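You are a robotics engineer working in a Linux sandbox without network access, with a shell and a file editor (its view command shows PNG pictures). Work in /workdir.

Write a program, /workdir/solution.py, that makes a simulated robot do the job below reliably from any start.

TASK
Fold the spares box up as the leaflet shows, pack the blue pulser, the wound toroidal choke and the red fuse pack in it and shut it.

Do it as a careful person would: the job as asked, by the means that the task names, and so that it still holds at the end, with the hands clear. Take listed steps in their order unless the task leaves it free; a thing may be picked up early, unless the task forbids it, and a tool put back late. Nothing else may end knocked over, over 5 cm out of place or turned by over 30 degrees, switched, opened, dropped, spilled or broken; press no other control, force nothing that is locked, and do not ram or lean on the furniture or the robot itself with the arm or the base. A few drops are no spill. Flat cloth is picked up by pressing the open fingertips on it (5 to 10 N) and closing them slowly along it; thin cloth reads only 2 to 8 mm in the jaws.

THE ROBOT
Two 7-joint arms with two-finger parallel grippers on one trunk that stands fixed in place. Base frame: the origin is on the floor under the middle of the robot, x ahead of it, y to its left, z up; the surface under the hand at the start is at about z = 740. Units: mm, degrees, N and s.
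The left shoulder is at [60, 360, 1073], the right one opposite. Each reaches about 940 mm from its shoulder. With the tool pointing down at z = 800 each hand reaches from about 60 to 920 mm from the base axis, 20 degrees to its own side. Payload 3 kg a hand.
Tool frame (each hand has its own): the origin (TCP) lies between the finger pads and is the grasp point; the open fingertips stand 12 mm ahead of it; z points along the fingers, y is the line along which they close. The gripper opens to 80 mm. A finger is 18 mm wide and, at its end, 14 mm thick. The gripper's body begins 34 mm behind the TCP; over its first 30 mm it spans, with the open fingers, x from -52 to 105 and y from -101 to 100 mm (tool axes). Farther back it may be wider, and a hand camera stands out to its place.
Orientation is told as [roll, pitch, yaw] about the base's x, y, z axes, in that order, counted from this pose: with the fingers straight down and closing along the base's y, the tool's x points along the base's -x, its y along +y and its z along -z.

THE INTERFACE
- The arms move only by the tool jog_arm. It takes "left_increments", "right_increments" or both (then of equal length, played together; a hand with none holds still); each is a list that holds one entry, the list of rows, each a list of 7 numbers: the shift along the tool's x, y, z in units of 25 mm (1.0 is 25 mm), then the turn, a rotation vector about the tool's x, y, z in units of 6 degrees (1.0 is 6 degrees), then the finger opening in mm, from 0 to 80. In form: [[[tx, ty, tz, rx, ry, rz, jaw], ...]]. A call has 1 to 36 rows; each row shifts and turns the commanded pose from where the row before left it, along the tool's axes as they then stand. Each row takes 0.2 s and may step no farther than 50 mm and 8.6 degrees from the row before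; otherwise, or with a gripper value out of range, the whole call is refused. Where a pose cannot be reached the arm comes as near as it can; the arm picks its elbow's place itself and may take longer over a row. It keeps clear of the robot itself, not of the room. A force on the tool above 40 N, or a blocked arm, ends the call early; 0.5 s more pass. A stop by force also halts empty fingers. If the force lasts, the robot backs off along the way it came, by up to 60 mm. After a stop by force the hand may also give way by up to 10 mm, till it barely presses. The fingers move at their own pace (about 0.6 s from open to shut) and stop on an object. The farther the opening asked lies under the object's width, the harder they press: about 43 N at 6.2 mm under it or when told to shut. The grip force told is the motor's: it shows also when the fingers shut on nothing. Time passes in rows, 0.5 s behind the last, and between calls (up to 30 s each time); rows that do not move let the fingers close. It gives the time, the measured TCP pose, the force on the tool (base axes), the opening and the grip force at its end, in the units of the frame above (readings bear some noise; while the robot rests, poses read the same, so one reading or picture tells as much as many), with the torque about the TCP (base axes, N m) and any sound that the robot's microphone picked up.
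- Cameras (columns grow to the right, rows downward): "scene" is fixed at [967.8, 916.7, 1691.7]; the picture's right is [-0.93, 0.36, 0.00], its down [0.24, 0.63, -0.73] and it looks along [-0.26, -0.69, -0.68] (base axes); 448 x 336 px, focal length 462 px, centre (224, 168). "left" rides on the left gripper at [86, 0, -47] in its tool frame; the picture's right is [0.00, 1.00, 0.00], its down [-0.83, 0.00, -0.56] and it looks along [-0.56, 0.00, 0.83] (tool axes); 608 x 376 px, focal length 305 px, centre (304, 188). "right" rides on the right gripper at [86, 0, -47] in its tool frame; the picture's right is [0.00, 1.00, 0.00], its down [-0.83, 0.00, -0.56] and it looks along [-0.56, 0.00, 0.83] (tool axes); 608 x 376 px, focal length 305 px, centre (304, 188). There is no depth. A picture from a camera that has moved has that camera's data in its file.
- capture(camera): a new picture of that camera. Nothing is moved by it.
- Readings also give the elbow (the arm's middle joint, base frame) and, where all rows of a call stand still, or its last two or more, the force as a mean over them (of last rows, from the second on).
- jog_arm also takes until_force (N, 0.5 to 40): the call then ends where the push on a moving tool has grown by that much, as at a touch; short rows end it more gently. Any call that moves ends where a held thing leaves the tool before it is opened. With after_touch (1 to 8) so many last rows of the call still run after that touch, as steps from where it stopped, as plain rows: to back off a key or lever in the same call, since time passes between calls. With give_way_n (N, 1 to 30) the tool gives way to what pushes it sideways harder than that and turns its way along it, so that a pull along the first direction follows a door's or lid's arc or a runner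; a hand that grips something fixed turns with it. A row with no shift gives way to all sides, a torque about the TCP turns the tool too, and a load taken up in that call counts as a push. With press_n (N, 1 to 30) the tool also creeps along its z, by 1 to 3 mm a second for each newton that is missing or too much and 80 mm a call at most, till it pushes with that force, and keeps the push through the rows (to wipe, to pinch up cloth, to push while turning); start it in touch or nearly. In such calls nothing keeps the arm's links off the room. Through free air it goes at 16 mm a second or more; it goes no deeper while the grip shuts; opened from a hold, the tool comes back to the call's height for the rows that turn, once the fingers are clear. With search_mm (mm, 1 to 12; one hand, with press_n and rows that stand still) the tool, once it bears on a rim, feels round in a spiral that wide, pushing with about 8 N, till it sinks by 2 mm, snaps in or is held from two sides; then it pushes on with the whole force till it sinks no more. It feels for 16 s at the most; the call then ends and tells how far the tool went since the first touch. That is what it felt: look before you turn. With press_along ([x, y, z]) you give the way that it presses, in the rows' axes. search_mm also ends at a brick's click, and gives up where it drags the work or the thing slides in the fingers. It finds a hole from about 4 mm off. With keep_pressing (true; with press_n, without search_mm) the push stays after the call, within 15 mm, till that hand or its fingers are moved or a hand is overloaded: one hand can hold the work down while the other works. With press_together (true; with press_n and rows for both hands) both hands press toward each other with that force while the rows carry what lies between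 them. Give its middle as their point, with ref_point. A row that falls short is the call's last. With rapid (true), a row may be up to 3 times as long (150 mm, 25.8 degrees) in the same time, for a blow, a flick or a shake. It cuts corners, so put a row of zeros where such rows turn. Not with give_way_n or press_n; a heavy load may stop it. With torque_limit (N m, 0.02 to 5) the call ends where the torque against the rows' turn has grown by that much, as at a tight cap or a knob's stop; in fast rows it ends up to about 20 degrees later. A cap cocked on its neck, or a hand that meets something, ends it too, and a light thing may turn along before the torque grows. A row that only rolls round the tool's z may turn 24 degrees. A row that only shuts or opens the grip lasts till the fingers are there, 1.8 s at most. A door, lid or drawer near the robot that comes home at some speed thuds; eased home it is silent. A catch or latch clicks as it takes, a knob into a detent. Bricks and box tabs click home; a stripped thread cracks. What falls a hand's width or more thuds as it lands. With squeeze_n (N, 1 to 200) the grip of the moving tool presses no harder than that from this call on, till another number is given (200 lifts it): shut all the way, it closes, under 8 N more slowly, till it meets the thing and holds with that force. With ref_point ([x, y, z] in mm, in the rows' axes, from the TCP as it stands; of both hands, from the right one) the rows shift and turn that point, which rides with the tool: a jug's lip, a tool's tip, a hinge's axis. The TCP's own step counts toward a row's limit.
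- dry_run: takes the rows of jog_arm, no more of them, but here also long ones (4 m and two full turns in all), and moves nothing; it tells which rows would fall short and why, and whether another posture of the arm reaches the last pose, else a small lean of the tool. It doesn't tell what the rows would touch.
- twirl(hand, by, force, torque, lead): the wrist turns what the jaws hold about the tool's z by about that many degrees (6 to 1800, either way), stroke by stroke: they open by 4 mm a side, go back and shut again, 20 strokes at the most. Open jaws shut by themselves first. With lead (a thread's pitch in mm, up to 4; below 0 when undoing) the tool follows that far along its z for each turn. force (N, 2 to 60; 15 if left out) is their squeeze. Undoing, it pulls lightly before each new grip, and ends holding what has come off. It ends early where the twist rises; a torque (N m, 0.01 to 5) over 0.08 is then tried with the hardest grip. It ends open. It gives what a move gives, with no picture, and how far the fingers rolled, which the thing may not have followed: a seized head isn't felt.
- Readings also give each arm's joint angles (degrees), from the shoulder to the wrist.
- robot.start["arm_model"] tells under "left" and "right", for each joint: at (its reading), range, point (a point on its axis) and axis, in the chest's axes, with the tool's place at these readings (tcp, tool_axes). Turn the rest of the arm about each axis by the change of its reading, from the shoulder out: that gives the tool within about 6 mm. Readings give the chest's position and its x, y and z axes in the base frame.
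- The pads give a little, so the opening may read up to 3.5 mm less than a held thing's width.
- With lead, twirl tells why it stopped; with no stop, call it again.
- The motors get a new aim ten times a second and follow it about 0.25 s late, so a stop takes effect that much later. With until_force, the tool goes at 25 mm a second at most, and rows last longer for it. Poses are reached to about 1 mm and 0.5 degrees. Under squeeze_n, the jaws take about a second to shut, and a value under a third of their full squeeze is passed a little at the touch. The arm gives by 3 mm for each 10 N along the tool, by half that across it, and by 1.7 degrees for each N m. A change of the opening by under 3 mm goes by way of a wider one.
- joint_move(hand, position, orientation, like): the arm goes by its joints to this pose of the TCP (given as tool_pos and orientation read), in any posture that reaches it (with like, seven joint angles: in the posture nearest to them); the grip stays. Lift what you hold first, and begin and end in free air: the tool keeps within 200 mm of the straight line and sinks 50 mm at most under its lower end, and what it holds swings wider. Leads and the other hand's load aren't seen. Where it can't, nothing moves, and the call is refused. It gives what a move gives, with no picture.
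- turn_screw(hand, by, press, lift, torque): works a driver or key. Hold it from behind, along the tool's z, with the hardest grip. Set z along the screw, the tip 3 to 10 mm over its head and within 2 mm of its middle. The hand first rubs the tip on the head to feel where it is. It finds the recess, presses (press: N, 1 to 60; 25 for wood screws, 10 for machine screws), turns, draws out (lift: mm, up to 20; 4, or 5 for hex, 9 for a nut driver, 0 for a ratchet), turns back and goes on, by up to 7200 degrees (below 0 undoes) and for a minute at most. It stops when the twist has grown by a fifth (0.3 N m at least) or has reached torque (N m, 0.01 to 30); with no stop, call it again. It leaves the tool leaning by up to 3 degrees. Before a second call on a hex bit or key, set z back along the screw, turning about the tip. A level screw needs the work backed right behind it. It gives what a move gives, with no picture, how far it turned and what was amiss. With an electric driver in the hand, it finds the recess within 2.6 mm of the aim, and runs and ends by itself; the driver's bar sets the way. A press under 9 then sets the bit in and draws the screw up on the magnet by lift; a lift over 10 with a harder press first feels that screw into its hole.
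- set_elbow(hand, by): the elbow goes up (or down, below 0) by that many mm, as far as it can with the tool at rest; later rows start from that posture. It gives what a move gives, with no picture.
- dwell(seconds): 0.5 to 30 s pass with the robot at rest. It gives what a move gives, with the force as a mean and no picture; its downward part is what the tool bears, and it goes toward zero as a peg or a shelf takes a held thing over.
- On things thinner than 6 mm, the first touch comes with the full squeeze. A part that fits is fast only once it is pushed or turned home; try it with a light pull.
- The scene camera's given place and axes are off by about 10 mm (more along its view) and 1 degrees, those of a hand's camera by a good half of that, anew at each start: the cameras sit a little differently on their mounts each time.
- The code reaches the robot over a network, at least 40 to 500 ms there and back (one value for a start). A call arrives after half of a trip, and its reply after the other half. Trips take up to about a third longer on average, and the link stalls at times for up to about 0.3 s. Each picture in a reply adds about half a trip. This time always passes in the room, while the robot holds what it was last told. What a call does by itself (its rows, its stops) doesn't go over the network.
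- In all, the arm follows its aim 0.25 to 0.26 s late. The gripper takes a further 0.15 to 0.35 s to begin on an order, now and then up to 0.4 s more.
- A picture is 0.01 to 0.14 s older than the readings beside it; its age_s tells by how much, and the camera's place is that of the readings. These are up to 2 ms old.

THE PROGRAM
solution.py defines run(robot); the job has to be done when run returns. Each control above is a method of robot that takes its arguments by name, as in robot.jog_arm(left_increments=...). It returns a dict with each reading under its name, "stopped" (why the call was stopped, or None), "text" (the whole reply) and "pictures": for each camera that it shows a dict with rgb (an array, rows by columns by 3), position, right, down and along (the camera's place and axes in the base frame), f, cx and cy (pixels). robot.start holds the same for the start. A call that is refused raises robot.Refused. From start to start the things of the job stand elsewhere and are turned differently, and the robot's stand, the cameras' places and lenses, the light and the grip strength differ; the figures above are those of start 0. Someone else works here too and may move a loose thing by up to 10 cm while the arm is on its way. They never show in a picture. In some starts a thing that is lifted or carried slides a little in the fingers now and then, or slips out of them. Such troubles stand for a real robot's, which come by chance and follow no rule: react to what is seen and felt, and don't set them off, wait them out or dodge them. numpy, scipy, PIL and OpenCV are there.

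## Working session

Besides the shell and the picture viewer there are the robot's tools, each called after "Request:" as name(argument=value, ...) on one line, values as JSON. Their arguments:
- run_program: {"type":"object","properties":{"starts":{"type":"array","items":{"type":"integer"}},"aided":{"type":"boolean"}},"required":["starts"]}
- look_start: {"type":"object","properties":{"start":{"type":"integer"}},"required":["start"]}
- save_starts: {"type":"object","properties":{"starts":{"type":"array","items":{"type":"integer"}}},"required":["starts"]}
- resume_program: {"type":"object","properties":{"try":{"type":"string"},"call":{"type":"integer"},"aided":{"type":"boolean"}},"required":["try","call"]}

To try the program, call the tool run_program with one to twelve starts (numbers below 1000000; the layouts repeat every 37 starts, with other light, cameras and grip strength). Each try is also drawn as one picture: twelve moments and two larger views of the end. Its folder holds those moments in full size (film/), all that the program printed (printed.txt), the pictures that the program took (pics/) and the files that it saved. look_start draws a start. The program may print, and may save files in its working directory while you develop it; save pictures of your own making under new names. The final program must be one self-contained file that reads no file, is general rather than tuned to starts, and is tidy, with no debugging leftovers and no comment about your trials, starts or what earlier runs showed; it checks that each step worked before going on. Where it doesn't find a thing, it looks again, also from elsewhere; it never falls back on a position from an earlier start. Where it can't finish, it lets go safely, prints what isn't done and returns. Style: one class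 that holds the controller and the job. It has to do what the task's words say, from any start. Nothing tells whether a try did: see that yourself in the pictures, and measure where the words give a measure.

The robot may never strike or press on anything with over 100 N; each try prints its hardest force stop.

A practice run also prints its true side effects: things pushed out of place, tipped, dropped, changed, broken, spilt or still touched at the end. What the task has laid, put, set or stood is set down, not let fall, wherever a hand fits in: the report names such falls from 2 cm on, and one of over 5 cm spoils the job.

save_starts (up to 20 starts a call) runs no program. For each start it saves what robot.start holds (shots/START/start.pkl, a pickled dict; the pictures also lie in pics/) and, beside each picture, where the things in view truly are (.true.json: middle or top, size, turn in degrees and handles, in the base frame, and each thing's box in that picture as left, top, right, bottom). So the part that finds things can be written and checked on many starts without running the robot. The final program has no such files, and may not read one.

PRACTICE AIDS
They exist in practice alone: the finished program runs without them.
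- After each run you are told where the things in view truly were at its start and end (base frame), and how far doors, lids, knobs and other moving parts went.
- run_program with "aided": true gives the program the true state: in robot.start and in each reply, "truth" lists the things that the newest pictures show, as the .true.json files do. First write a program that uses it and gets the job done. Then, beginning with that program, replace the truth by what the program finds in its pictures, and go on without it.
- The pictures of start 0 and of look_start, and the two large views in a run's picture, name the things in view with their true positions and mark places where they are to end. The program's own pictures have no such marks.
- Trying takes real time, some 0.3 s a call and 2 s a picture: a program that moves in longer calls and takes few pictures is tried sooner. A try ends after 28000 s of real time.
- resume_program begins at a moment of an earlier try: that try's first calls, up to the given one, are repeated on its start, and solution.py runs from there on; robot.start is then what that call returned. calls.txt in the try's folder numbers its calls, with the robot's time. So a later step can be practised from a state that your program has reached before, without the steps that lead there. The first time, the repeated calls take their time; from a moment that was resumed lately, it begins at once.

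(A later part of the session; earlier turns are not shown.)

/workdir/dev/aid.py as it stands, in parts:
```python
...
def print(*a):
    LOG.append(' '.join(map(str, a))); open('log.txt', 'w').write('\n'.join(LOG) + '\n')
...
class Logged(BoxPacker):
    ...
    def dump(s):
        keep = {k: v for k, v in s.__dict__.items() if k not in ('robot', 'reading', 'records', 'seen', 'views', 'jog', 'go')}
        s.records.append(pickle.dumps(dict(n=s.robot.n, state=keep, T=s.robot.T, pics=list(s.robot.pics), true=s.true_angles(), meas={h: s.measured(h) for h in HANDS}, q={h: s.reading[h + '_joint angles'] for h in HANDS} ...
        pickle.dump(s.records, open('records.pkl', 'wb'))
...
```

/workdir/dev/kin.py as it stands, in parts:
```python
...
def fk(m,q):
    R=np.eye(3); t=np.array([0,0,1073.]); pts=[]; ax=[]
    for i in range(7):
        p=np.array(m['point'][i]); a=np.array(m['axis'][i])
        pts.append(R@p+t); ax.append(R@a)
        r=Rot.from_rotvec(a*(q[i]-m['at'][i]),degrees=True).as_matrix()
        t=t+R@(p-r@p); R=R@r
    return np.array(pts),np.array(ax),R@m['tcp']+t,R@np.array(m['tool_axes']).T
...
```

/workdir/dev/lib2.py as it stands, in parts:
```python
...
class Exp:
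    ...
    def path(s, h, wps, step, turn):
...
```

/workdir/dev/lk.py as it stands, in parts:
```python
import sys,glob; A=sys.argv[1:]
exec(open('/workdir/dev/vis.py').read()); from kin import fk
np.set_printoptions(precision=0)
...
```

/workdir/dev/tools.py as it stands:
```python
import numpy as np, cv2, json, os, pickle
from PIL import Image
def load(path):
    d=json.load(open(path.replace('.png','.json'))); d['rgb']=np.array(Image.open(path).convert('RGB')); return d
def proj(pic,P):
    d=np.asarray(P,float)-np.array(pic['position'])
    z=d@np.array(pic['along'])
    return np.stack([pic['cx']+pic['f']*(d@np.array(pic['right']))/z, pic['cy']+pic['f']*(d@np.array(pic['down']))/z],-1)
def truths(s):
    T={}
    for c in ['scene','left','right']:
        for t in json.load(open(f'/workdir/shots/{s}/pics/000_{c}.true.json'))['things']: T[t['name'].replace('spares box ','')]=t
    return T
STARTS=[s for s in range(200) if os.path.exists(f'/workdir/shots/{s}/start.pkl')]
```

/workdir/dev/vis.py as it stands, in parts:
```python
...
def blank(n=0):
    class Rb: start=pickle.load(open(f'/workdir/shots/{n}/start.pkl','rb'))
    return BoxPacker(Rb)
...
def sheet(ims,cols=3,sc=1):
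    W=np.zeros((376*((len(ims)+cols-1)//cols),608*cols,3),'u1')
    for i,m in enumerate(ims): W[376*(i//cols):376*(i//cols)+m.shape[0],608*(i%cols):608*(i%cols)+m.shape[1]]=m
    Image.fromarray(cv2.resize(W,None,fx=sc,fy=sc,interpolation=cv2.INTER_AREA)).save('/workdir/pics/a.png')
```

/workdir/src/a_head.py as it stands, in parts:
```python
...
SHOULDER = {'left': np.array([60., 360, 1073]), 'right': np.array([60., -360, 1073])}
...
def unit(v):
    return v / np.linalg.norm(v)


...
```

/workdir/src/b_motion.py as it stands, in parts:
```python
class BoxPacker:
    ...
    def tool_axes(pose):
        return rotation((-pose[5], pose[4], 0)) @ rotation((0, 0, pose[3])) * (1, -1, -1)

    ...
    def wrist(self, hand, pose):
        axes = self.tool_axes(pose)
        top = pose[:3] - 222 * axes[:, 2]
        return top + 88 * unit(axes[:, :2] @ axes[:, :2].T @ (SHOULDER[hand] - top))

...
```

```bash
cd /workdir; dev/S 095 | grep -v 'fit //.*\(FL[0-9]*/8\|BW[0-9]*/-*0\)'
```

```text
== 095_start37
  #76 rise t231 A[-13.6 114.8 6.2] F[0 -1 1] w50 B[-0.5 -161.8 59.9] F[-1 0 1] w13 | box=[1 0]1t0 // stopped in row 2 (left hand): th
  #121 fit // q0.82 err[-2.2 2.5 -0.5]
  #177 fit // q0.64 err[2.4 -0.6 -1. ]
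  end LS88 RS90 RF90 RB85 LF90 LB90 WT82 IW97 FW90 FL87 LW99 RW99 LID93 BW87
== 095_start4
  #220 part // pulser True [9.1 -0.1 -1.5] [55. 21. 46.] least0.86
  #223 travel t548 B[142.5 -23.2 258.3] F[1 0 0] w50 | // the right forearm leant on something, up to 73 N // stopped in row 4 (right hand): the arm was blocked (forearm on something outside)
  left q[-15. -27. 4. 149. 2. 58. -100.] e[-9. 337. 1390.] right q[66. -23. -35. 146. -17. 60. 12.] e[78. -433. 1390.]
  packing the red fuse pack: a hand was stopped
  #229 part // choke True [1.7 1.2 -13. ] least0.86
  #230 travel t558 B[160.9 -35.5 254.7] F[0 -1 1] w50 | box=[-2 1]-0t0 // the right forearm leant on something, up to 182 N // stopped in row 4 (right hand): the arm was blocked (forearm on something outside)
  left q[-15. -27. 4. 149. 2. 58. -100.] e[-9. 337. 1390.] right q[60. -24. -30. 149. -17. 62. 4.] e[65. -437. 1390.]
  packing the red fuse pack: a hand was stopped
  #236 part // choke True [1.6 2.1 -33. ] least0.86
  #237 travel t567 B[170.4 -40.2 259.3] F[0 0 0] w50 | box=[-1 1]-0t0 // the right forearm leant on something, up to 61 N // stopped in row 3 (right hand): the arm was blocked (forearm on something outside)
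  left q[-15. -27. 4. 149. 2. 58. -100.] e[-9. 337. 1390.] right q[54. -25. -25. 150. -15. 63. -0.] e[52. -430. 1394.]
  packing the red fuse pack: a hand was stopped
  Not done: packing the red fuse pack, and all that follows it.
  end LS90 RS90 RF90 RB84 LF90 LB85 WT84 IW95 FW89 BW27 FL67 LW99 RW99 LID0
== 095_start49
  #129 fold_panel t367 A[-132. 200.2 0.4] F[0 0 0] w30 | box=[-5 3]-0t0 // stopped in row 2 (left hand): th
  end LS90 RS90 RF90 RB90 LF90 LB90 WT83 IW96 FW89 FL87 LW99 RW99 LID92 BW88
== 095_start51
  #84 part // pack True [0.7 2.9 -20.1] least0.86
  #180 fit // q0.74 err[-1. -0.2 -0.4] BW0/-15 LID27/38
  #190 part // pulser True [-7.2 -2.2 -1. ] least0.6
  #195 travel t518 B[226.9 263.4 72.1] F[1 1 0] w0 | // stopped in row 4 (right hand): the held thing left the tool
  packing the blue pulser: a hand was stopped
  #201 fit // q0.65 err[-0.7 -1.6 -0.3] BW0/-15 LID27/38
  #205 fit // q0.79 err[-0.8 -1.3 -0.5] BW0/-15 LID27/38
  #220 travel t559 B[136.1 134.5 75.9] F[0 -1 0] w0 | // stopped in row 4 (right hand): the held thing left the tool
  packing the blue pulser: a hand was stopped
  #226 fit // q0.82 err[-0.4 -1.7 -0.3] BW0/-15 LID27/38
  #244 fit // q0.77 err[-0.4 -1. -0.5] BW0/-10 LID29/38
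  #293 shut_lid t671 A[-25.2 262.8 200.1] F[0 0 1] w40 B[27.1 -106.2 197.4] F[0 0 -1] w50 | // the right forearm leant on something, up to 36 N // stopped in row 1 (right hand): the arm was blocked (forearm on so
  left q[15. 61. 11. 40. 4. 97. -140.] e[358. 263. 1156.] right q[92. -24. -60. 158. -74. 27. 77.] e[134. -449. 1378.]
  #294 set_elbow right [74. -17. -42. 159. -64. 18. 71.] // the right forearm leant on something, up to 5 N
  #295 shut_lid t674 A[-24.8 262.4 200.2] F[0 0 0] w40 B[28.1 -106.3 196.4] F[-1 0 0] w50 | // the right forearm leant on something, up to 32 N // stopped in row 1 (right hand): the arm was blocked (forearm on so
  left q[15. 61. 11. 40. 4. 97. -140.] e[361. 265. 1158.] right q[92. -24. -61. 158. -75. 27. 77.] e[136. -450. 1378.]
  #296 set_elbow right [74. -17. -43. 159. -65. 18. 72.] // the right forearm leant on something, up to 4 N
  left q[15. 61. 11. 40. 4. 97. -140.] e[360. 265. 1158.] right q[93. -24. -61. 158. -75. 27. 77.] e[137. -448. 1378.]
  shutting the lid: a hand was stopped
  left q[15. 64. 11. 35. 4. 99. -140.] e[363. 260. 1142.] right q[88. -22. -56. 158. -71. 25. 76.] e[127. -440. 1384.]
  left q[15. 63. 11. 36. 4. 98. -140.] e[366. 262. 1147.] right q[90. -23. -58. 158. -72. 26. 76.] e[128. -443. 1381.]
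  left q[18. 26. 18. 111. 11. 58. -135.] e[253. 274. 1324.] right q[-36. 39. 62. 153. -124. 38. 116.] e[290. -439. 1293.]
  left q[18. 27. 18. 110. 11. 58. -135.] e[254. 271. 1319.] right q[-38. 43. 63. 153. -124. 41. 113.] e[299. -450. 1276.]
  left q[18. 27. 18. 110. 11. 58. -134.] e[253. 273. 1320.] right q[-39. 42. 65. 154. -122. 41. 113.] e[289. -448. 1286.]
  shutting the lid: a hand was stopped
  left q[17. 21. 18. 108. 12. 65. -133.] e[231. 277. 1339.] right q[-66. 26. 99. 158. -62. 33. 67.] e[188. -442. 1364.]
  left q[17. 21. 18. 109. 12. 66. -134.] e[229. 281. 1340.] right q[-87. 24. 124. 156. -33. 40. 46.] e[134. -444. 1383.]
  left q[13. 57. 13. 48. 4. 93. -139.] e[355. 269. 1178.] right q[-93. 24. 125. 159. -72. 25. 75.] e[125. -449. 1381.]
  left q[13. 57. 13. 48. 4. 93. -139.] e[357. 269. 1183.] right q[-92. 24. 124. 159. -72. 26. 75.] e[128. -448. 1380.]
  left q[13. 57. 13. 48. 4. 93. -139.] e[357. 269. 1183.] right q[-91. 24. 123. 159. -73. 26. 76.] e[127. -450. 1380.]
  shutting the lid: a hand was stopped
  Not done: shutting the lid, and all that follows it.
  end LS88 RS91 RF90 RB85 LF89 LB84 WT74 IW105 FW91 BW0 LID64 FL65 LW99 RW98
== 095_start53
  #102 roll_front t263 B[-1.2 -72.8 9.9] F[0 1 1] w23 | box=[-1 -4]1t0 WT=25 // stopped in row 9 (right hand): t
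  #103 roll_front t265 B[-1.2 -73.2 9.9] F[-1 1 2] w23 A[-20.1 114.4 80. ] F[0 1 1] w61 | LS=90 // stopped in row 6 (right hand): t
  #104 roll_front t266 B[-1.3 -72.9 9.8] F[1 -1 5] w23 A[-21.1 114. 79. ] F[-1 0 0] w61 | // stopped in row 5 (right hand): t
  locking the inner wall: a hand was stopped
  #109 fit // q0.84 err[-0.8 0.1 -0.7] FW40/52
  #134 rise t327 A[-21.1 114.2 129.7] F[0 0 0] w61 B[1.6 -88.9 109.1] F[2 1 0] w0 | box=[2 1]-0t0 // right hand out of reach, : row 3 (row 3: joint 5, 6 at its end (1 is at the shoulder); short by 20.0 mm and 0.0
  left q[12. 42. 21. 87. 2. 66. -130.] e[320. 277. 1258.] right q[-125. -28. 156. 115. -163. -33. 90.] e[212. -205. 1318.]
  #138 station t336 A[-47.7 109.1 130.1] F[1 0 0] w50 B[5.5 -110.2 130.2] F[0 0 0] w50 | box=[0 2]-0t0 // right hand out of reach, : row 4 (row 4: joint 5, 6 at its end (1 is at the shoulder); short by 10.0 mm an
  left q[11. 36. 20. 98. -0. 58. -130.] e[295. 283. 1285.] right q[-119. -22. 150. 121. -162. -33. 88.] e[186. -214. 1336.]
  sliding the box into reach: a hand could not reach its place
  #144 station t344 A[-59.3 118.4 130.9] F[0 -1 0] w50 B[5.4 -104.7 127.4] F[0 -1 0] w50 | // right hand out of reach, : row 5 (row 5: joint 5, 6 at its end (1 is at the shoulder); short by 10.0 mm and 0.0 degree
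  left q[14. 32. 16. 104. -4. 51. -128.] e[279. 279. 1302.] right q[-122. -23. 153. 119. -163. -33. 88.] e[193. -218. 1338.]
  sliding the box into reach: a hand could not reach its place
  #150 station t351 A[-65.5 125.1 130.2] F[1 1 -1] w50 B[3.8 -99.4 125.8] F[1 0 0] w50 | // right hand out of reach, : row 5 (row 5: joint 5, 6 at its end (1 is at the shoulder); short by 8.0 mm and 0.0 degrees)
  left q[15. 30. 15. 106. -6. 47. -126.] e[274. 281. 1304.] right q[-122. -24. 153. 119. -162. -33. 87.] e[195. -216. 1334.]
  sliding the box into reach: a hand could not reach its place
  Not done: sliding the box into reach, and all that follows it.
  end LS92 RS92 RF91 RB69 LF90 LB82 WT79 IW100 FW91 BW0 LID0
== 095_start55
  end LS88 RS90 RF90 RB86 LF90 LB90 WT80 IW98 FW89 FL88 LW99 RW99 LID92 BW88
== 095_start58
  #246 rise t632 A[-25.9 -32.7 186.6] F[-2 1 0] w40 B[23.5 -140.1 178.2] F[-1 -1 0] w30 | // the right forearm leant on something, up to 90 N // stopped in row 4 (right hand): the arm was blocked (forearm on some
  left q[7. 14. 30. 122. 13. 58. -131.] e[200. 298. 1358.] right q[-65. 31. 105. 151. -48. 45. 58.] e[192. -460. 1356.]
  #247 set_elbow right [-66. 31. 105. 151. -48. 45. 57.] // the right forearm leant on something, up to 29 N // stopped (right hand): the arm was blocked (forearm on something outside)
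  #248 rise t635 A[-25.4 -32.3 182.6] F[0 -1 0] w40 B[25.4 -138.1 177.1] F[0 -1 0] w30 | // the right forearm leant on something, up to 25 N // stopped in row 6 (right hand): the arm was blocked (forearm on somet
  left q[7. 15. 31. 123. 13. 57. -131.] e[204. 302. 1358.] right q[-66. 30. 105. 152. -49. 44. 58.] e[191. -458. 1355.]
  #249 set_elbow right [-86. 15. 127. 154. -26. 34. 42.] // the right forearm leant on something, up to 21 N
  end LS89 RS90 RF90 RB90 LF90 LB90 WT83 IW96 FW89 FL88 LW99 RW99 LID92 BW88
== 095_start60
  #240 shut_lid t547 A[-24.8 283.5 200.8] F[-1 0 0] w40 B[27.4 -107.5 198.5] F[0 0 0] w50 | // the right forearm leant on something, up to 23 N // stopped in row 1 (right hand): the arm was blocked
  left q[11. 62. 16. 39. 0. 97. -139.] e[365. 278. 1153.] right q[90. -24. -58. 159. -73. 26. 76.] e[128. -447. 1377.]
  #241 shut_lid t548 A[-25.2 283.7 200.5] F[0 0 0] w40 B[27.8 -107.3 196.9] F[0 0 1] w50 | // the right forearm leant on something, up to 19 N // stopped in row 1 (right hand): the arm was blocked
  left q[11. 62. 16. 39. 0. 97. -139.] e[365. 278. 1153.] right q[91. -24. -58. 159. -74. 26. 76.] e[131. -452. 1377.]
  #242 shut_lid t550 A[-25. 283.6 200.5] F[-1 -1 0] w40 B[28.3 -107.5 196.5] F[0 0 0] w50 | // the right forearm leant on something, up to 31 N // stopped in row 1 (right hand): the arm was blocked (forearm on so
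  left q[11. 62. 16. 39. 0. 97. -139.] e[365. 278. 1153.] right q[88. -23. -56. 159. -72. 25. 76.] e[124. -446. 1383.]
  shutting the lid: a hand was stopped
  #249 fit // q0.73 err[-0.5 -2.1 0.6] BW70/26 LID52/-1 FL88/67
  #253 shut_lid t574 B[24.7 -144. 32.9] F[0 0 1] w30 | // the right forearm leant on something, up to 31 N // stopped in row 5 (right hand): the arm was blocked (forearm on something outside)
  left q[10. 26. 26. 114. 8. 56. -131.] e[256. 288. 1324.] right q[-39. 41. 65. 154. -124. 40. 112.] e[290. -450. 1288.]
  #256 shut_lid t578 B[24.1 -143.7 35.8] F[1 0 -1] w30 A[-27. 25.9 135.2] F[1 -1 -1] w39 | // the right forearm leant on something, up to 29 N // stopped in row 7 (right hand): the arm was blocked (forearm on som
  left q[10. 26. 26. 114. 8. 56. -131.] e[258. 289. 1323.] right q[-39. 41. 65. 154. -123. 39. 111.] e[288. -451. 1290.]
  #257 set_elbow left [10. 26. 26. 114. 8. 56. -131.] // the right forearm leant on something, up to 5 N
  #259 shut_lid t581 B[25.1 -143.4 49.3] F[1 0 0] w30 A[-25.8 26.2 135.2] F[-1 0 1] w39 | // the right forearm leant on something, up to 33 N // stopped in row 6 (right hand): the arm was blocked (forearm on some
  left q[10. 26. 26. 114. 8. 56. -131.] e[259. 290. 1321.] right q[-42. 38. 68. 156. -121. 38. 111.] e[276. -446. 1301.]
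  shutting the lid: a hand was stopped
  #263 rise t588 A[-25.2 24.8 177.5] F[0 1 0] w70 B[20.9 -141.9 122. ] F[-1 -1 0] w70 | // the right forearm leant on something, up to 68 N // stopped in row 4 (right hand): the arm was blocked (forearm on someth
  left q[9. 22. 26. 113. 10. 60. -130.] e[239. 295. 1336.] right q[-61. 26. 92. 158. -74. 30. 75.] e[199. -438. 1358.]
  #265 rise t591 A[-25.2 24.7 197.8] F[1 0 0] w70 B[25.5 -141.5 152. ] F[0 0 0] w70 | // the right forearm leant on something, up to 68 N // stopped in row 6 (right hand): the arm was blocked (forearm on somethin
  left q[9. 20. 27. 112. 10. 62. -130.] e[231. 295. 1343.] right q[-73. 26. 106. 158. -55. 34. 60.] e[169. -450. 1367.]
  #266 set_elbow right [-92. 15. 127. 160. -36. 25. 46.] // the right forearm leant on something, up to 15 N
  #272 shut_lid t605 A[-26.2 279.7 198.2] F[1 0 0] w40 B[27.4 -109.2 198.4] F[0 0 0] w50 | // the right forearm leant on something, up to 56 N // stopped in row 1 (right hand): the arm was blocked (forearm on som
  left q[10. 59. 19. 44. -2. 94. -138.] e[364. 283. 1167.] right q[-95. 23. 127. 160. -71. 23. 74.] e[120. -444. 1383.]
  left q[10. 59. 19. 44. -2. 94. -138.] e[364. 283. 1167.] right q[-92. 24. 124. 159. -73. 25. 75.] e[122. -449. 1383.]
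  left q[10. 59. 19. 44. -2. 94. -138.] e[364. 283. 1167.] right q[-92. 24. 124. 159. -73. 25. 75.] e[128. -449. 1379.]
  shutting the lid: a hand was stopped
  Not done: shutting the lid, and all that follows it.
  end LS90 RS89 RF90 RB85 LF90 LB85 WT85 IW94 FW90 FL68 LW99 RW98 LID-1 BW28
== 095_start63
  #210 travel t540 B[169.6 -116.2 255.2] F[0 0 0] w50 | // the right forearm leant on something, up to 86 N // stopped in row 4 (right hand): the arm was blocked (forearm on something outside)
  left q[-12. -27. 1. 149. 1. 58. -90.] e[-8. 346. 1392.] right q[65. -24. -31. 148. -21. 62. -21.] e[71. -436. 1389.]
  packing the red fuse pack: a hand was stopped
  end LS89 RS91 RF90 RB85 LF90 LB90 WT83 IW96 FW89 FL88 LW99 RW99 LID92 BW88
== 095_start65
  #230 station t506 A[-26.8 280.1 213.9] F[1 0 0] w40 B[26.3 -108.7 198.5] F[0 0 1] w50 | box=[0 1]-0t0 // left hand out of reach, : row 25 (row 25: the arm is stretched; short by 14.0 mm and 3.0 degrees)
  left q[14. 67. 18. 27. -6. 102. -142.] e[365. 257. 1126.] right q[67. -15. -29. 159. -59. 20. 77.] e[92. -388. 1398.]
  shutting the lid: a hand could not reach its place
  #238 shut_lid t522 A[-29.2 278. 206.5] F[0 0 0] w40 B[26.6 -108. 199. ] F[0 1 0] w50 | // the right forearm leant on something, up to 33 N // stopped in row 1 (right hand): the arm was blocked
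  left q[14. 66. 15. 30. -2. 101. -143.] e[366. 260. 1130.] right q[100. -26. -61. 157. -73. 33. 86.] e[148. -448. 1378.]
  #239 shut_lid t523 A[-30.9 277.1 204.5] F[0 0 1] w40 B[25.7 -107.6 199. ] F[-1 1 1] w50 | // left hand out of reach, : row 2 (row 2: the arm is stretched; short by 3.0 mm and 0.0 degrees)
  left q[14. 63. 15. 35. -2. 98. -143.] e[363. 266. 1143.] right q[100. -26. -61. 156. -73. 33. 86.] e[146. -444. 1375.]
  shutting the lid: a hand could not reach its place
  #247 station t538 A[-31.2 277.3 203.1] F[0 -1 0] w40 B[26.5 -108.1 200.7] F[0 0 -1] w50 | // left hand out of reach, : row 6 (row 6: the arm is stretched; short by 3.0 mm and 0.0 degrees)
  left q[15. 68. 14. 26. -1. 103. -143.] e[366. 256. 1115.] right q[87. -19. -49. 157. -52. 28. 69.] e[117. -415. 1389.]
  shutting the lid: a hand could not reach its place
  Not done: shutting the lid, and all that follows it.
  end LS90 RS90 RF90 RB85 LF89 LB87 WT87 IW92 FW89 FL66 LW99 RW98 LID-1 BW26
== 095_start67
  #192 fit // q0.60 err[-2.1 -0.9 0.8] LB76/84
  end LS90 RS91 RF90 RB90 LF90 LB90 WT86 IW94 FW89 BW88 FL87 LW99 RW99 LID93
== 095_start70
  #60 hold_and_reach t181 A[87.7 105.1 128.4] F[1 0 0] w63 B[24.4 -116. 129.9] F[1 0 0] w70 | // the right forearm leant on something, up to 128 N // stopped in row 1 (right hand): the arm was blocked
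  left q[23. 30. 16. 106. 4. 50. -121.] e[262. 251. 1304.] right q[-60. 30. 99. 161. -86. 34. 88.] e[208. -449. 1353.]
  #105 fit // q0.81 err[0. -0. 0.1] slope259/268
  #113 station t325 A[-66.5 252.7 130. ] F[0 0 0] w50 B[13.9 -40.8 125.9] F[0 0 0] w50 | box=[0 0]-0t0 // right hand out of reach, : row 11 (row 11: joint 5, 6, 7 at its end (1 is at the shoulder); short by 17.0 
  left q[-15. 20. 39. 129. -21. 37. -117.] e[238. 351. 1349.] right q[81. 20. -36. 127. -162. -33. 119.] e[133. -196. 1348.]
  folding the flap: a hand could not reach its place
  #119 station t335 A[-67.8 263.7 130. ] F[1 1 -1] w70 B[15.9 -32.2 124.9] F[0 0 0] w70 | box=[-1 0]-1t0 // right hand out of reach, : row 8 (row 8: joint 6, 7 at its end (1 is at the shoulder); short by 9.0 mm a
  left q[-15. 21. 38. 128. -21. 38. -118.] e[237. 358. 1345.] right q[80. 21. -36. 126. -160. -33. 119.] e[138. -197. 1344.]
  folding the flap: a hand could not reach its place
  #125 station t346 A[-66.8 274.1 130.2] F[0 1 0] w70 B[20.2 -26.8 122.5] F[0 0 0] w70 | // right hand out of reach, : row 8 (row 8: joint 6, 7 at its end (1 is at the shoulder); short by 9.0 mm and 3.0 degrees)
  left q[-16. 22. 38. 126. -21. 38. -118.] e[244. 358. 1342.] right q[79. 21. -36. 126. -158. -33. 120.] e[145. -196. 1343.]
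  folding the flap: a hand could not reach its place
  Not done: folding the flap, and all that follows it.
  end LS90 RS90 RF89 RB72 LF90 LB82 WT85 IW94 FW89 BW0
```

```bash
cd /workdir && cat > /tmp/n.py <<'P'
import sys,glob,pickle; sys.path.insert(0,'/workdir/dev')
from kin import *
np.set_printoptions(precision=2,suppress=True,linewidth=200)
M=pickle.load(open('/workdir/shots/0/start.pkl','rb'))['arm_model']
print(M['right']['range']); print(np.array(M['right']['point']).round(),np.array(M['right']['axis']).round(2), M['right']['at'])
def null(m,q):
    p,a,t,R=fk(m,q); J=np.r_[np.cross(a,t-p).T/300,a.T]; return np.linalg.svd(J)[2][-1]
D=[]
for d in sorted(glob.glob('/workdir/runs/09[125]*')):
    R=[pickle.loads(r) for r in pickle.load(open(d+'/records.pkl','rb'))]; last={}
    name={int(l.split()[0][1:]):l.split()[1] for l in open(d+'/log.txt') if l[0]=='#'}
    for r in R:
        for h in ('left','right'):
            q=np.array(r['q'][h])
            if h in last and abs(q-last[h]).max()>.5: D.append((h,q,null(M[h],q),abs(q-last[h]).max(),name.get(r['n']),r['meas'][h],fk(M[h],q)[0][3],d.split('/')[-1],r['n']))
            last[h]=q
pickle.dump(D,open('/tmp/null.pkl','wb'))
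for h in ('left','right'):
  for lab,sel in (('small',lambda x:x[3]<8),('all',lambda x:True)):
    Q=np.array([x[1] for x in D if x[0]==h and sel(x)]); N=np.array([x[2] for x in D if x[0]==h and sel(x)])
    rg=np.array(M[h]['range']); mid=rg.mean(1); half=np.ptp(rg,axis=1)/2; U=(Q-mid)/half
    out=[]
    for nm,G in (('q-mid',Q-mid),('u/h',U/half),('u3',U**3/half),('u',U),('q-at',Q-M[h]['at'])):
        c=(N*G).sum(1)/np.linalg.norm(G,axis=1); out.append(f'{nm} {np.median(abs(c)):.3f}/{np.percentile(abs(c),90):.3f}')
    A=np.c_[N*Q/57,N]; sc=A.std(0); u,sv,vt=np.linalg.svd(A/sc,full_matrices=False); v=vt[-1]/sc
    print(h,lab,len(Q),*out,'sv',sv[-4:]/len(Q)**.5,'w',v[:7]/v[2],'rest',(-57*v[7:]/v[:7]).round())
P
OMP_NUM_THREADS=1 python3 /tmp/n.py
```

```text
[[-164.0, 164.0], [-99.0, 99.0], [-164.0, 164.0], [6.0, 174.0], [-164.0, 164.0], [-33.0, 179.0], [-209.0, 119.0]]
[[  60. -360.    0.]
 [  60. -360.    0.]
 [  22. -369.  314.]
 [  99. -342.  324.]
 [ 454. -217.  212.]
 [ 454. -217.  212.]
 [ 537. -188.  105.]] [[ 0.    0.    1.  ]
 [-0.23  0.97  0.  ]
 [-0.12 -0.03  0.99]
 [-0.34  0.94 -0.01]
 [ 0.83  0.29 -0.48]
 [-0.33  0.94  0.  ]
 [-0.    0.   -1.  ]] [13.49, -7.18, 6.17, 125.81, 0.88, 61.34, 19.19]
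left small 940 q-mid 0.125/0.395 u/h 0.072/0.205 u3 0.056/0.188 u 0.100/0.295 q-at 0.147/0.404 sv [0.2  0.12 0.09 0.05] w [ -0.73  -2.37   1.   -18.59  -1.82   5.81  -0.37] rest [ -606.    67.   482.    68.  -330.    64. -2496.]
left all 2730 q-mid 0.144/0.430 u/h 0.088/0.231 u3 0.049/0.192 u 0.115/0.318 q-at 0.151/0.449 sv [0.21 0.14 0.12 0.06] w [ -0.76  -1.39   1.   -13.26  -2.25   5.76  -0.2 ] rest [ -576.    74.   468.    36.  -248.    66. -4167.]
right small 1067 q-mid 0.206/0.494 u/h 0.095/0.241 u3 0.067/0.242 u 0.154/0.357 q-at 0.251/0.575 sv [0.23 0.18 0.13 0.09] w [ -0.92   0.12   1.   -16.35   0.91   1.61  -0.28] rest [  -4.  146.   43.  138.   95.   43. -459.]
right all 3633 q-mid 0.202/0.519 u/h 0.091/0.259 u3 0.057/0.227 u 0.147/0.388 q-at 0.239/0.623 sv [0.23 0.19 0.12 0.1 ] w [ -0.95  25.54   1.   -12.22  15.78  -9.26  -0.74] rest [-2240.    13.  2228.   359.   109.  -143. -3484.]
```

```bash
cd /workdir && cat > /tmp/n2.py <<'P'
exec(open('/workdir/dev/vis.py').read())
import matplotlib; matplotlib.use('Agg'); import matplotlib.pyplot as plt
D=[x for x in pickle.load(open('/tmp/null.pkl','rb')) if x[0]=='right']; s=blank(); S=SHOULDER['right']; X=[]
for h,q,n,dq,name,pose,e,run,k in D:
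    W=s.wrist(h,pose); d=np.linalg.norm(W-S); u=(W-S)/d; out=unit(np.cross((0,0,-1),u)); up=np.cross(out,u); up*=np.sign(up[2])
    a=(326.6**2+d*d-392.8**2)/2/d; r=np.sqrt(max(0,326.6**2-a*a)); E=S+a*u+r*up
    fore=unit(W-E); tz=s.tool_axes(pose)[:,2]; hz=unit(u*(1,1,0))
    q6=np.degrees(np.arctan2(fore@hz,-fore[2])-np.arctan2(tz@hz,-tz[2]))+12
    X.append((d,q6,(e-S)@out,e[1],E[1],q[3],q[5],np.degrees(np.arcsin(-tz@out))))
X=np.array(X); pickle.dump(X,open('/tmp/X.pkl','wb'))
f,ax=plt.subplots(1,3,figsize=(17,6.5))
o=np.argsort(abs(X[:,2])); Y=X[o]
c=ax[0].scatter(Y[:,0],Y[:,1],c=Y[:,2],cmap='coolwarm',vmin=-160,vmax=160,s=12); ax[0].set_xlabel('stretch'); ax[0].set_ylabel('planar q6'); ax[0].set_xlim(180,520); ax[0].set_ylim(-40,90); plt.colorbar(c)
Y=X[np.argsort(-X[:,3])]
c=ax[1].scatter(Y[:,0],Y[:,1],c=Y[:,3],cmap='turbo_r',vmin=-450,vmax=-300,s=12); ax[1].set_xlim(180,520); ax[1].set_ylim(-40,90); plt.colorbar(c)
c=ax[2].scatter(X[:,4],X[:,3],c=X[:,0],cmap='turbo_r',vmin=200,vmax=500,s=8); plt.colorbar(c); ax[2].set_xlabel('planar elbow y'); ax[2].grid()
plt.tight_layout(); plt.savefig('/workdir/pics/a.png',dpi=90)
P
OMP_NUM_THREADS=1 python3 /tmp/n2.py
```

```text
Traceback (most recent call last):
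  File "/tmp/n2.py", line 2, in <module>
    import matplotlib; matplotlib.use('Agg'); import matplotlib.pyplot as plt
    ^^^^^^^^^^^^^^^^^
ModuleNotFoundError: No module named 'matplotlib'
```

View /workdir/pics/a.png

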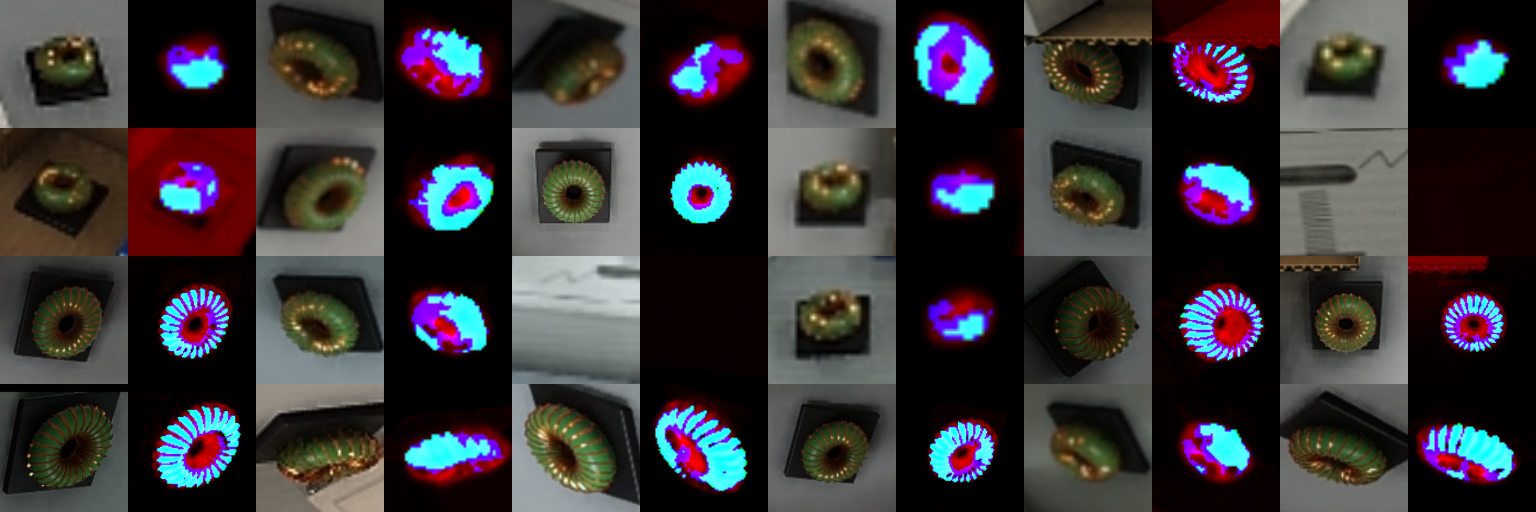

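```bash
cd /workdir && sed -i '/matplotlib/d; /^f,ax/,$d' /tmp/n2.py && cat >> /tmp/n2.py <<'P'
print('rows planar q6, cols stretch: n outward(min/med/max) min elbow y')
ds=[180,240,270,300,330,360,400,450,520]
print('     ',*[f'{d:>20}' for d in ds[:-1]])
for lo in range(-30,70,10):
    row=[]
    for a,b in zip(ds,ds[1:]):
        Y=X[(X[:,1]>=lo)&(X[:,1]<lo+10)&(X[:,0]>=a)&(X[:,0]<b)]
        row.append(f"{len(Y)}:{Y[:,2].min():.0f}/{np.median(Y[:,2]):.0f}/{Y[:,2].max():.0f} {-Y[:,3].min():.0f}" if len(Y) else '')
    print(f'{lo:4}',*[f'{r:>20}' for r in row])
seen=set()
for x,r in zip(X,D):
    k=(r[7],r[4])
    if x[3]<-405 and k not in seen: seen.add(k); print(r[7][:3],r[7][9:],r[8],r[4],x[[0,1,2,3,4,7]].round().astype(int),r[1].round().astype(int),r[5][:6].round().astype(int))
P
OMP_NUM_THREADS=1 python3 /tmp/n2.py | sed '12,$s/  */ /g'
```

```text
rows planar q6, cols stretch: n outward(min/med/max) min elbow y
                       180                  240                  270                  300                  330                  360                  400                  450
 -30                                                                                                                                                                        
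 -20                                                                                                                                                                        
 -10                         6:212/223/227 450                         2:181/182/184 402                                                                                    
   0                          3:80/221/224 449  7:-127/-113/228 406  21:-318/-62/225 440  15:-310/-19/170 396    9:-166/-96/13 207                                          
  10  3:-249/-249/-63 212     3:-51/-46/73 324   9:-125/-42/194 409   37:-116/15/100 315   22:-118/-34/94 315   49:-311/-15/75 319     22:-86/40/69 323                     
  20     5:-67/-6/170 448   8:-140/-57/118 449   17:-138/-28/12 334   24:-194/13/129 338     27:-105/1/28 305     53:-96/4/114 336   67:-103/21/154 334       20:5/32/53 249
  30 1:-109/-109/-109 313   26:-142/84/153 455    24:-126/8/125 449     39:-316/7/89 357     69:-88/6/108 347  130:-120/13/142 353   86:-127/22/166 359     80:-46/28/68 310
  40    1:-37/-37/-37 341      5:-71/0/137 456     17:-47/6/146 452     31:-53/-5/70 381      34:-75/4/96 340    80:-65/13/100 349  225:-133/15/176 374  226:-138/22/150 352
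  50   2:-253/-45/163 453         2:-2/0/3 353    7:-140/11/162 436    29:-90/-2/163 458      47:-32/1/70 358    114:-85/9/117 383  152:-108/16/158 392 237:-135/-17/133 357
 60 2:-164/-155/-145 365 2:-231/-107/17 379 8:-31/16/106 445 20:-52/56/97 411 14:-37/-5/31 375 22:-247/0/14 332 115:-88/24/70 354
091 19 233 travel [ 340 65 80 -407 -350 0] [ 93 -18 -52 151 -21 43 70] [364 -76 941 168 0 0]
091 35 141 station [ 562 84 109 -420 -313 9] [ -27 40 46 104 -20 62 -132] [ 635 -201 869 339 15 -6]
091 35 142 raise_lid [ 566 75 117 -419 -304 9] [ -22 49 39 102 -26 54 -131] [ 635 -199 773 339 15 -6]
091 35 146 rise [ 570 92 100 -416 -319 9] [ -30 34 50 102 -16 69 -133] [ 635 -200 939 339 15 -6]
092 1 244 rise [ 287 47 130 -418 -358 -23] [121 -28 -60 155 -68 49 111] [289 -12 940 182 -25 -1]
092 10 252 rise [ 288 45 125 -416 -355 -22] [119 -26 -60 155 -68 47 108] [299 -15 938 183 -25 -1]
092 4 155 raise_lid [ 283 15 194 -409 -238 -11] [ -31 36 61 151 -101 37 118] [356 -99 773 181 -16 0]
092 4 159 rise [ 266 39 140 -446 -342 -12] [-71 26 108 158 -69 37 94] [356 -97 892 181 -16 0]
095 4 221 travel [ 405 79 111 -436 -348 0] [ 99 -23 -62 138 -24 59 37] [ 432 -105 1001 196 2 2]
095 51 292 station [ 263 30 63 -406 -358 -10] [ 73 -17 -41 159 -64 18 71] [397 -93 937 199 -24 -8]
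095 51 293 shut_lid [ 264 30 117 -450 -358 -10] [ 92 -24 -60 158 -74 27 77] [397 -93 937 199 -24 -8]
095 51 301 rise [ 354 65 82 -405 -342 0] [ 96 -17 -59 148 -22 43 35] [399 -96 939 199 0 0]
095 58 237 shut_lid [ 264 2 221 -449 -244 -11] [ -42 40 72 154 -115 41 108] [360 -78 805 200 -24 -9]
095 58 246 rise [ 322 57 163 -458 -343 -2] [-65 31 105 151 -48 45 58] [363 -75 918 201 -4 -1]
095 60 239 station [ 259 30 65 -411 -363 -10] [ 73 -18 -41 160 -64 18 70] [389 -91 939 200 -24 -8]
095 60 240 shut_lid [ 259 30 113 -450 -362 -10] [ 90 -24 -58 159 -73 26 76] [390 -92 939 200 -24 -8]
095 60 263 rise [ 264 32 153 -439 -320 -6] [-61 26 92 158 -74 30 75] [357 -98 862 202 -13 -4]
095 63 208 travel [ 385 82 86 -429 -360 -4] [ 82 -21 -47 142 -22 61 -6] [ 415 -138 999 236 2 7]
095 65 205 travel [ 314 85 28 -440 -420 -7] [ 52 -30 -11 156 -14 62 -35] [ 322 -155 999 266 1 10]
095 65 238 shut_lid [ 271 34 125 -449 -358 -14] [100 -26 -61 157 -73 33 86] [379 -72 939 194 -24 -6]
095 65 243 rise [ 353 65 97 -411 -342 0] [104 -20 -63 148 -25 44 46] [379 -71 941 195 0 0]
095 65 247 station [ 288 42 82 -416 -359 -10] [ 87 -19 -49 157 -52 28 69] [379 -71 941 194 -18 -5]
095 70 60 hold_and_reach [ 238 26 170 -448 -327 -10] [-60 30 99 161 -86 34 88] [311 -70 870 205 -17 -7]
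095 70 65 rise [ 294 51 162 -436 -326 0] [-56 29 96 156 -50 39 60] [311 -72 870 204 0 0]
095 70 68 station [ 239 50 163 -453 -365 0] [-63 32 109 166 -53 39 71] [228 -80 869 204 0 0]
```

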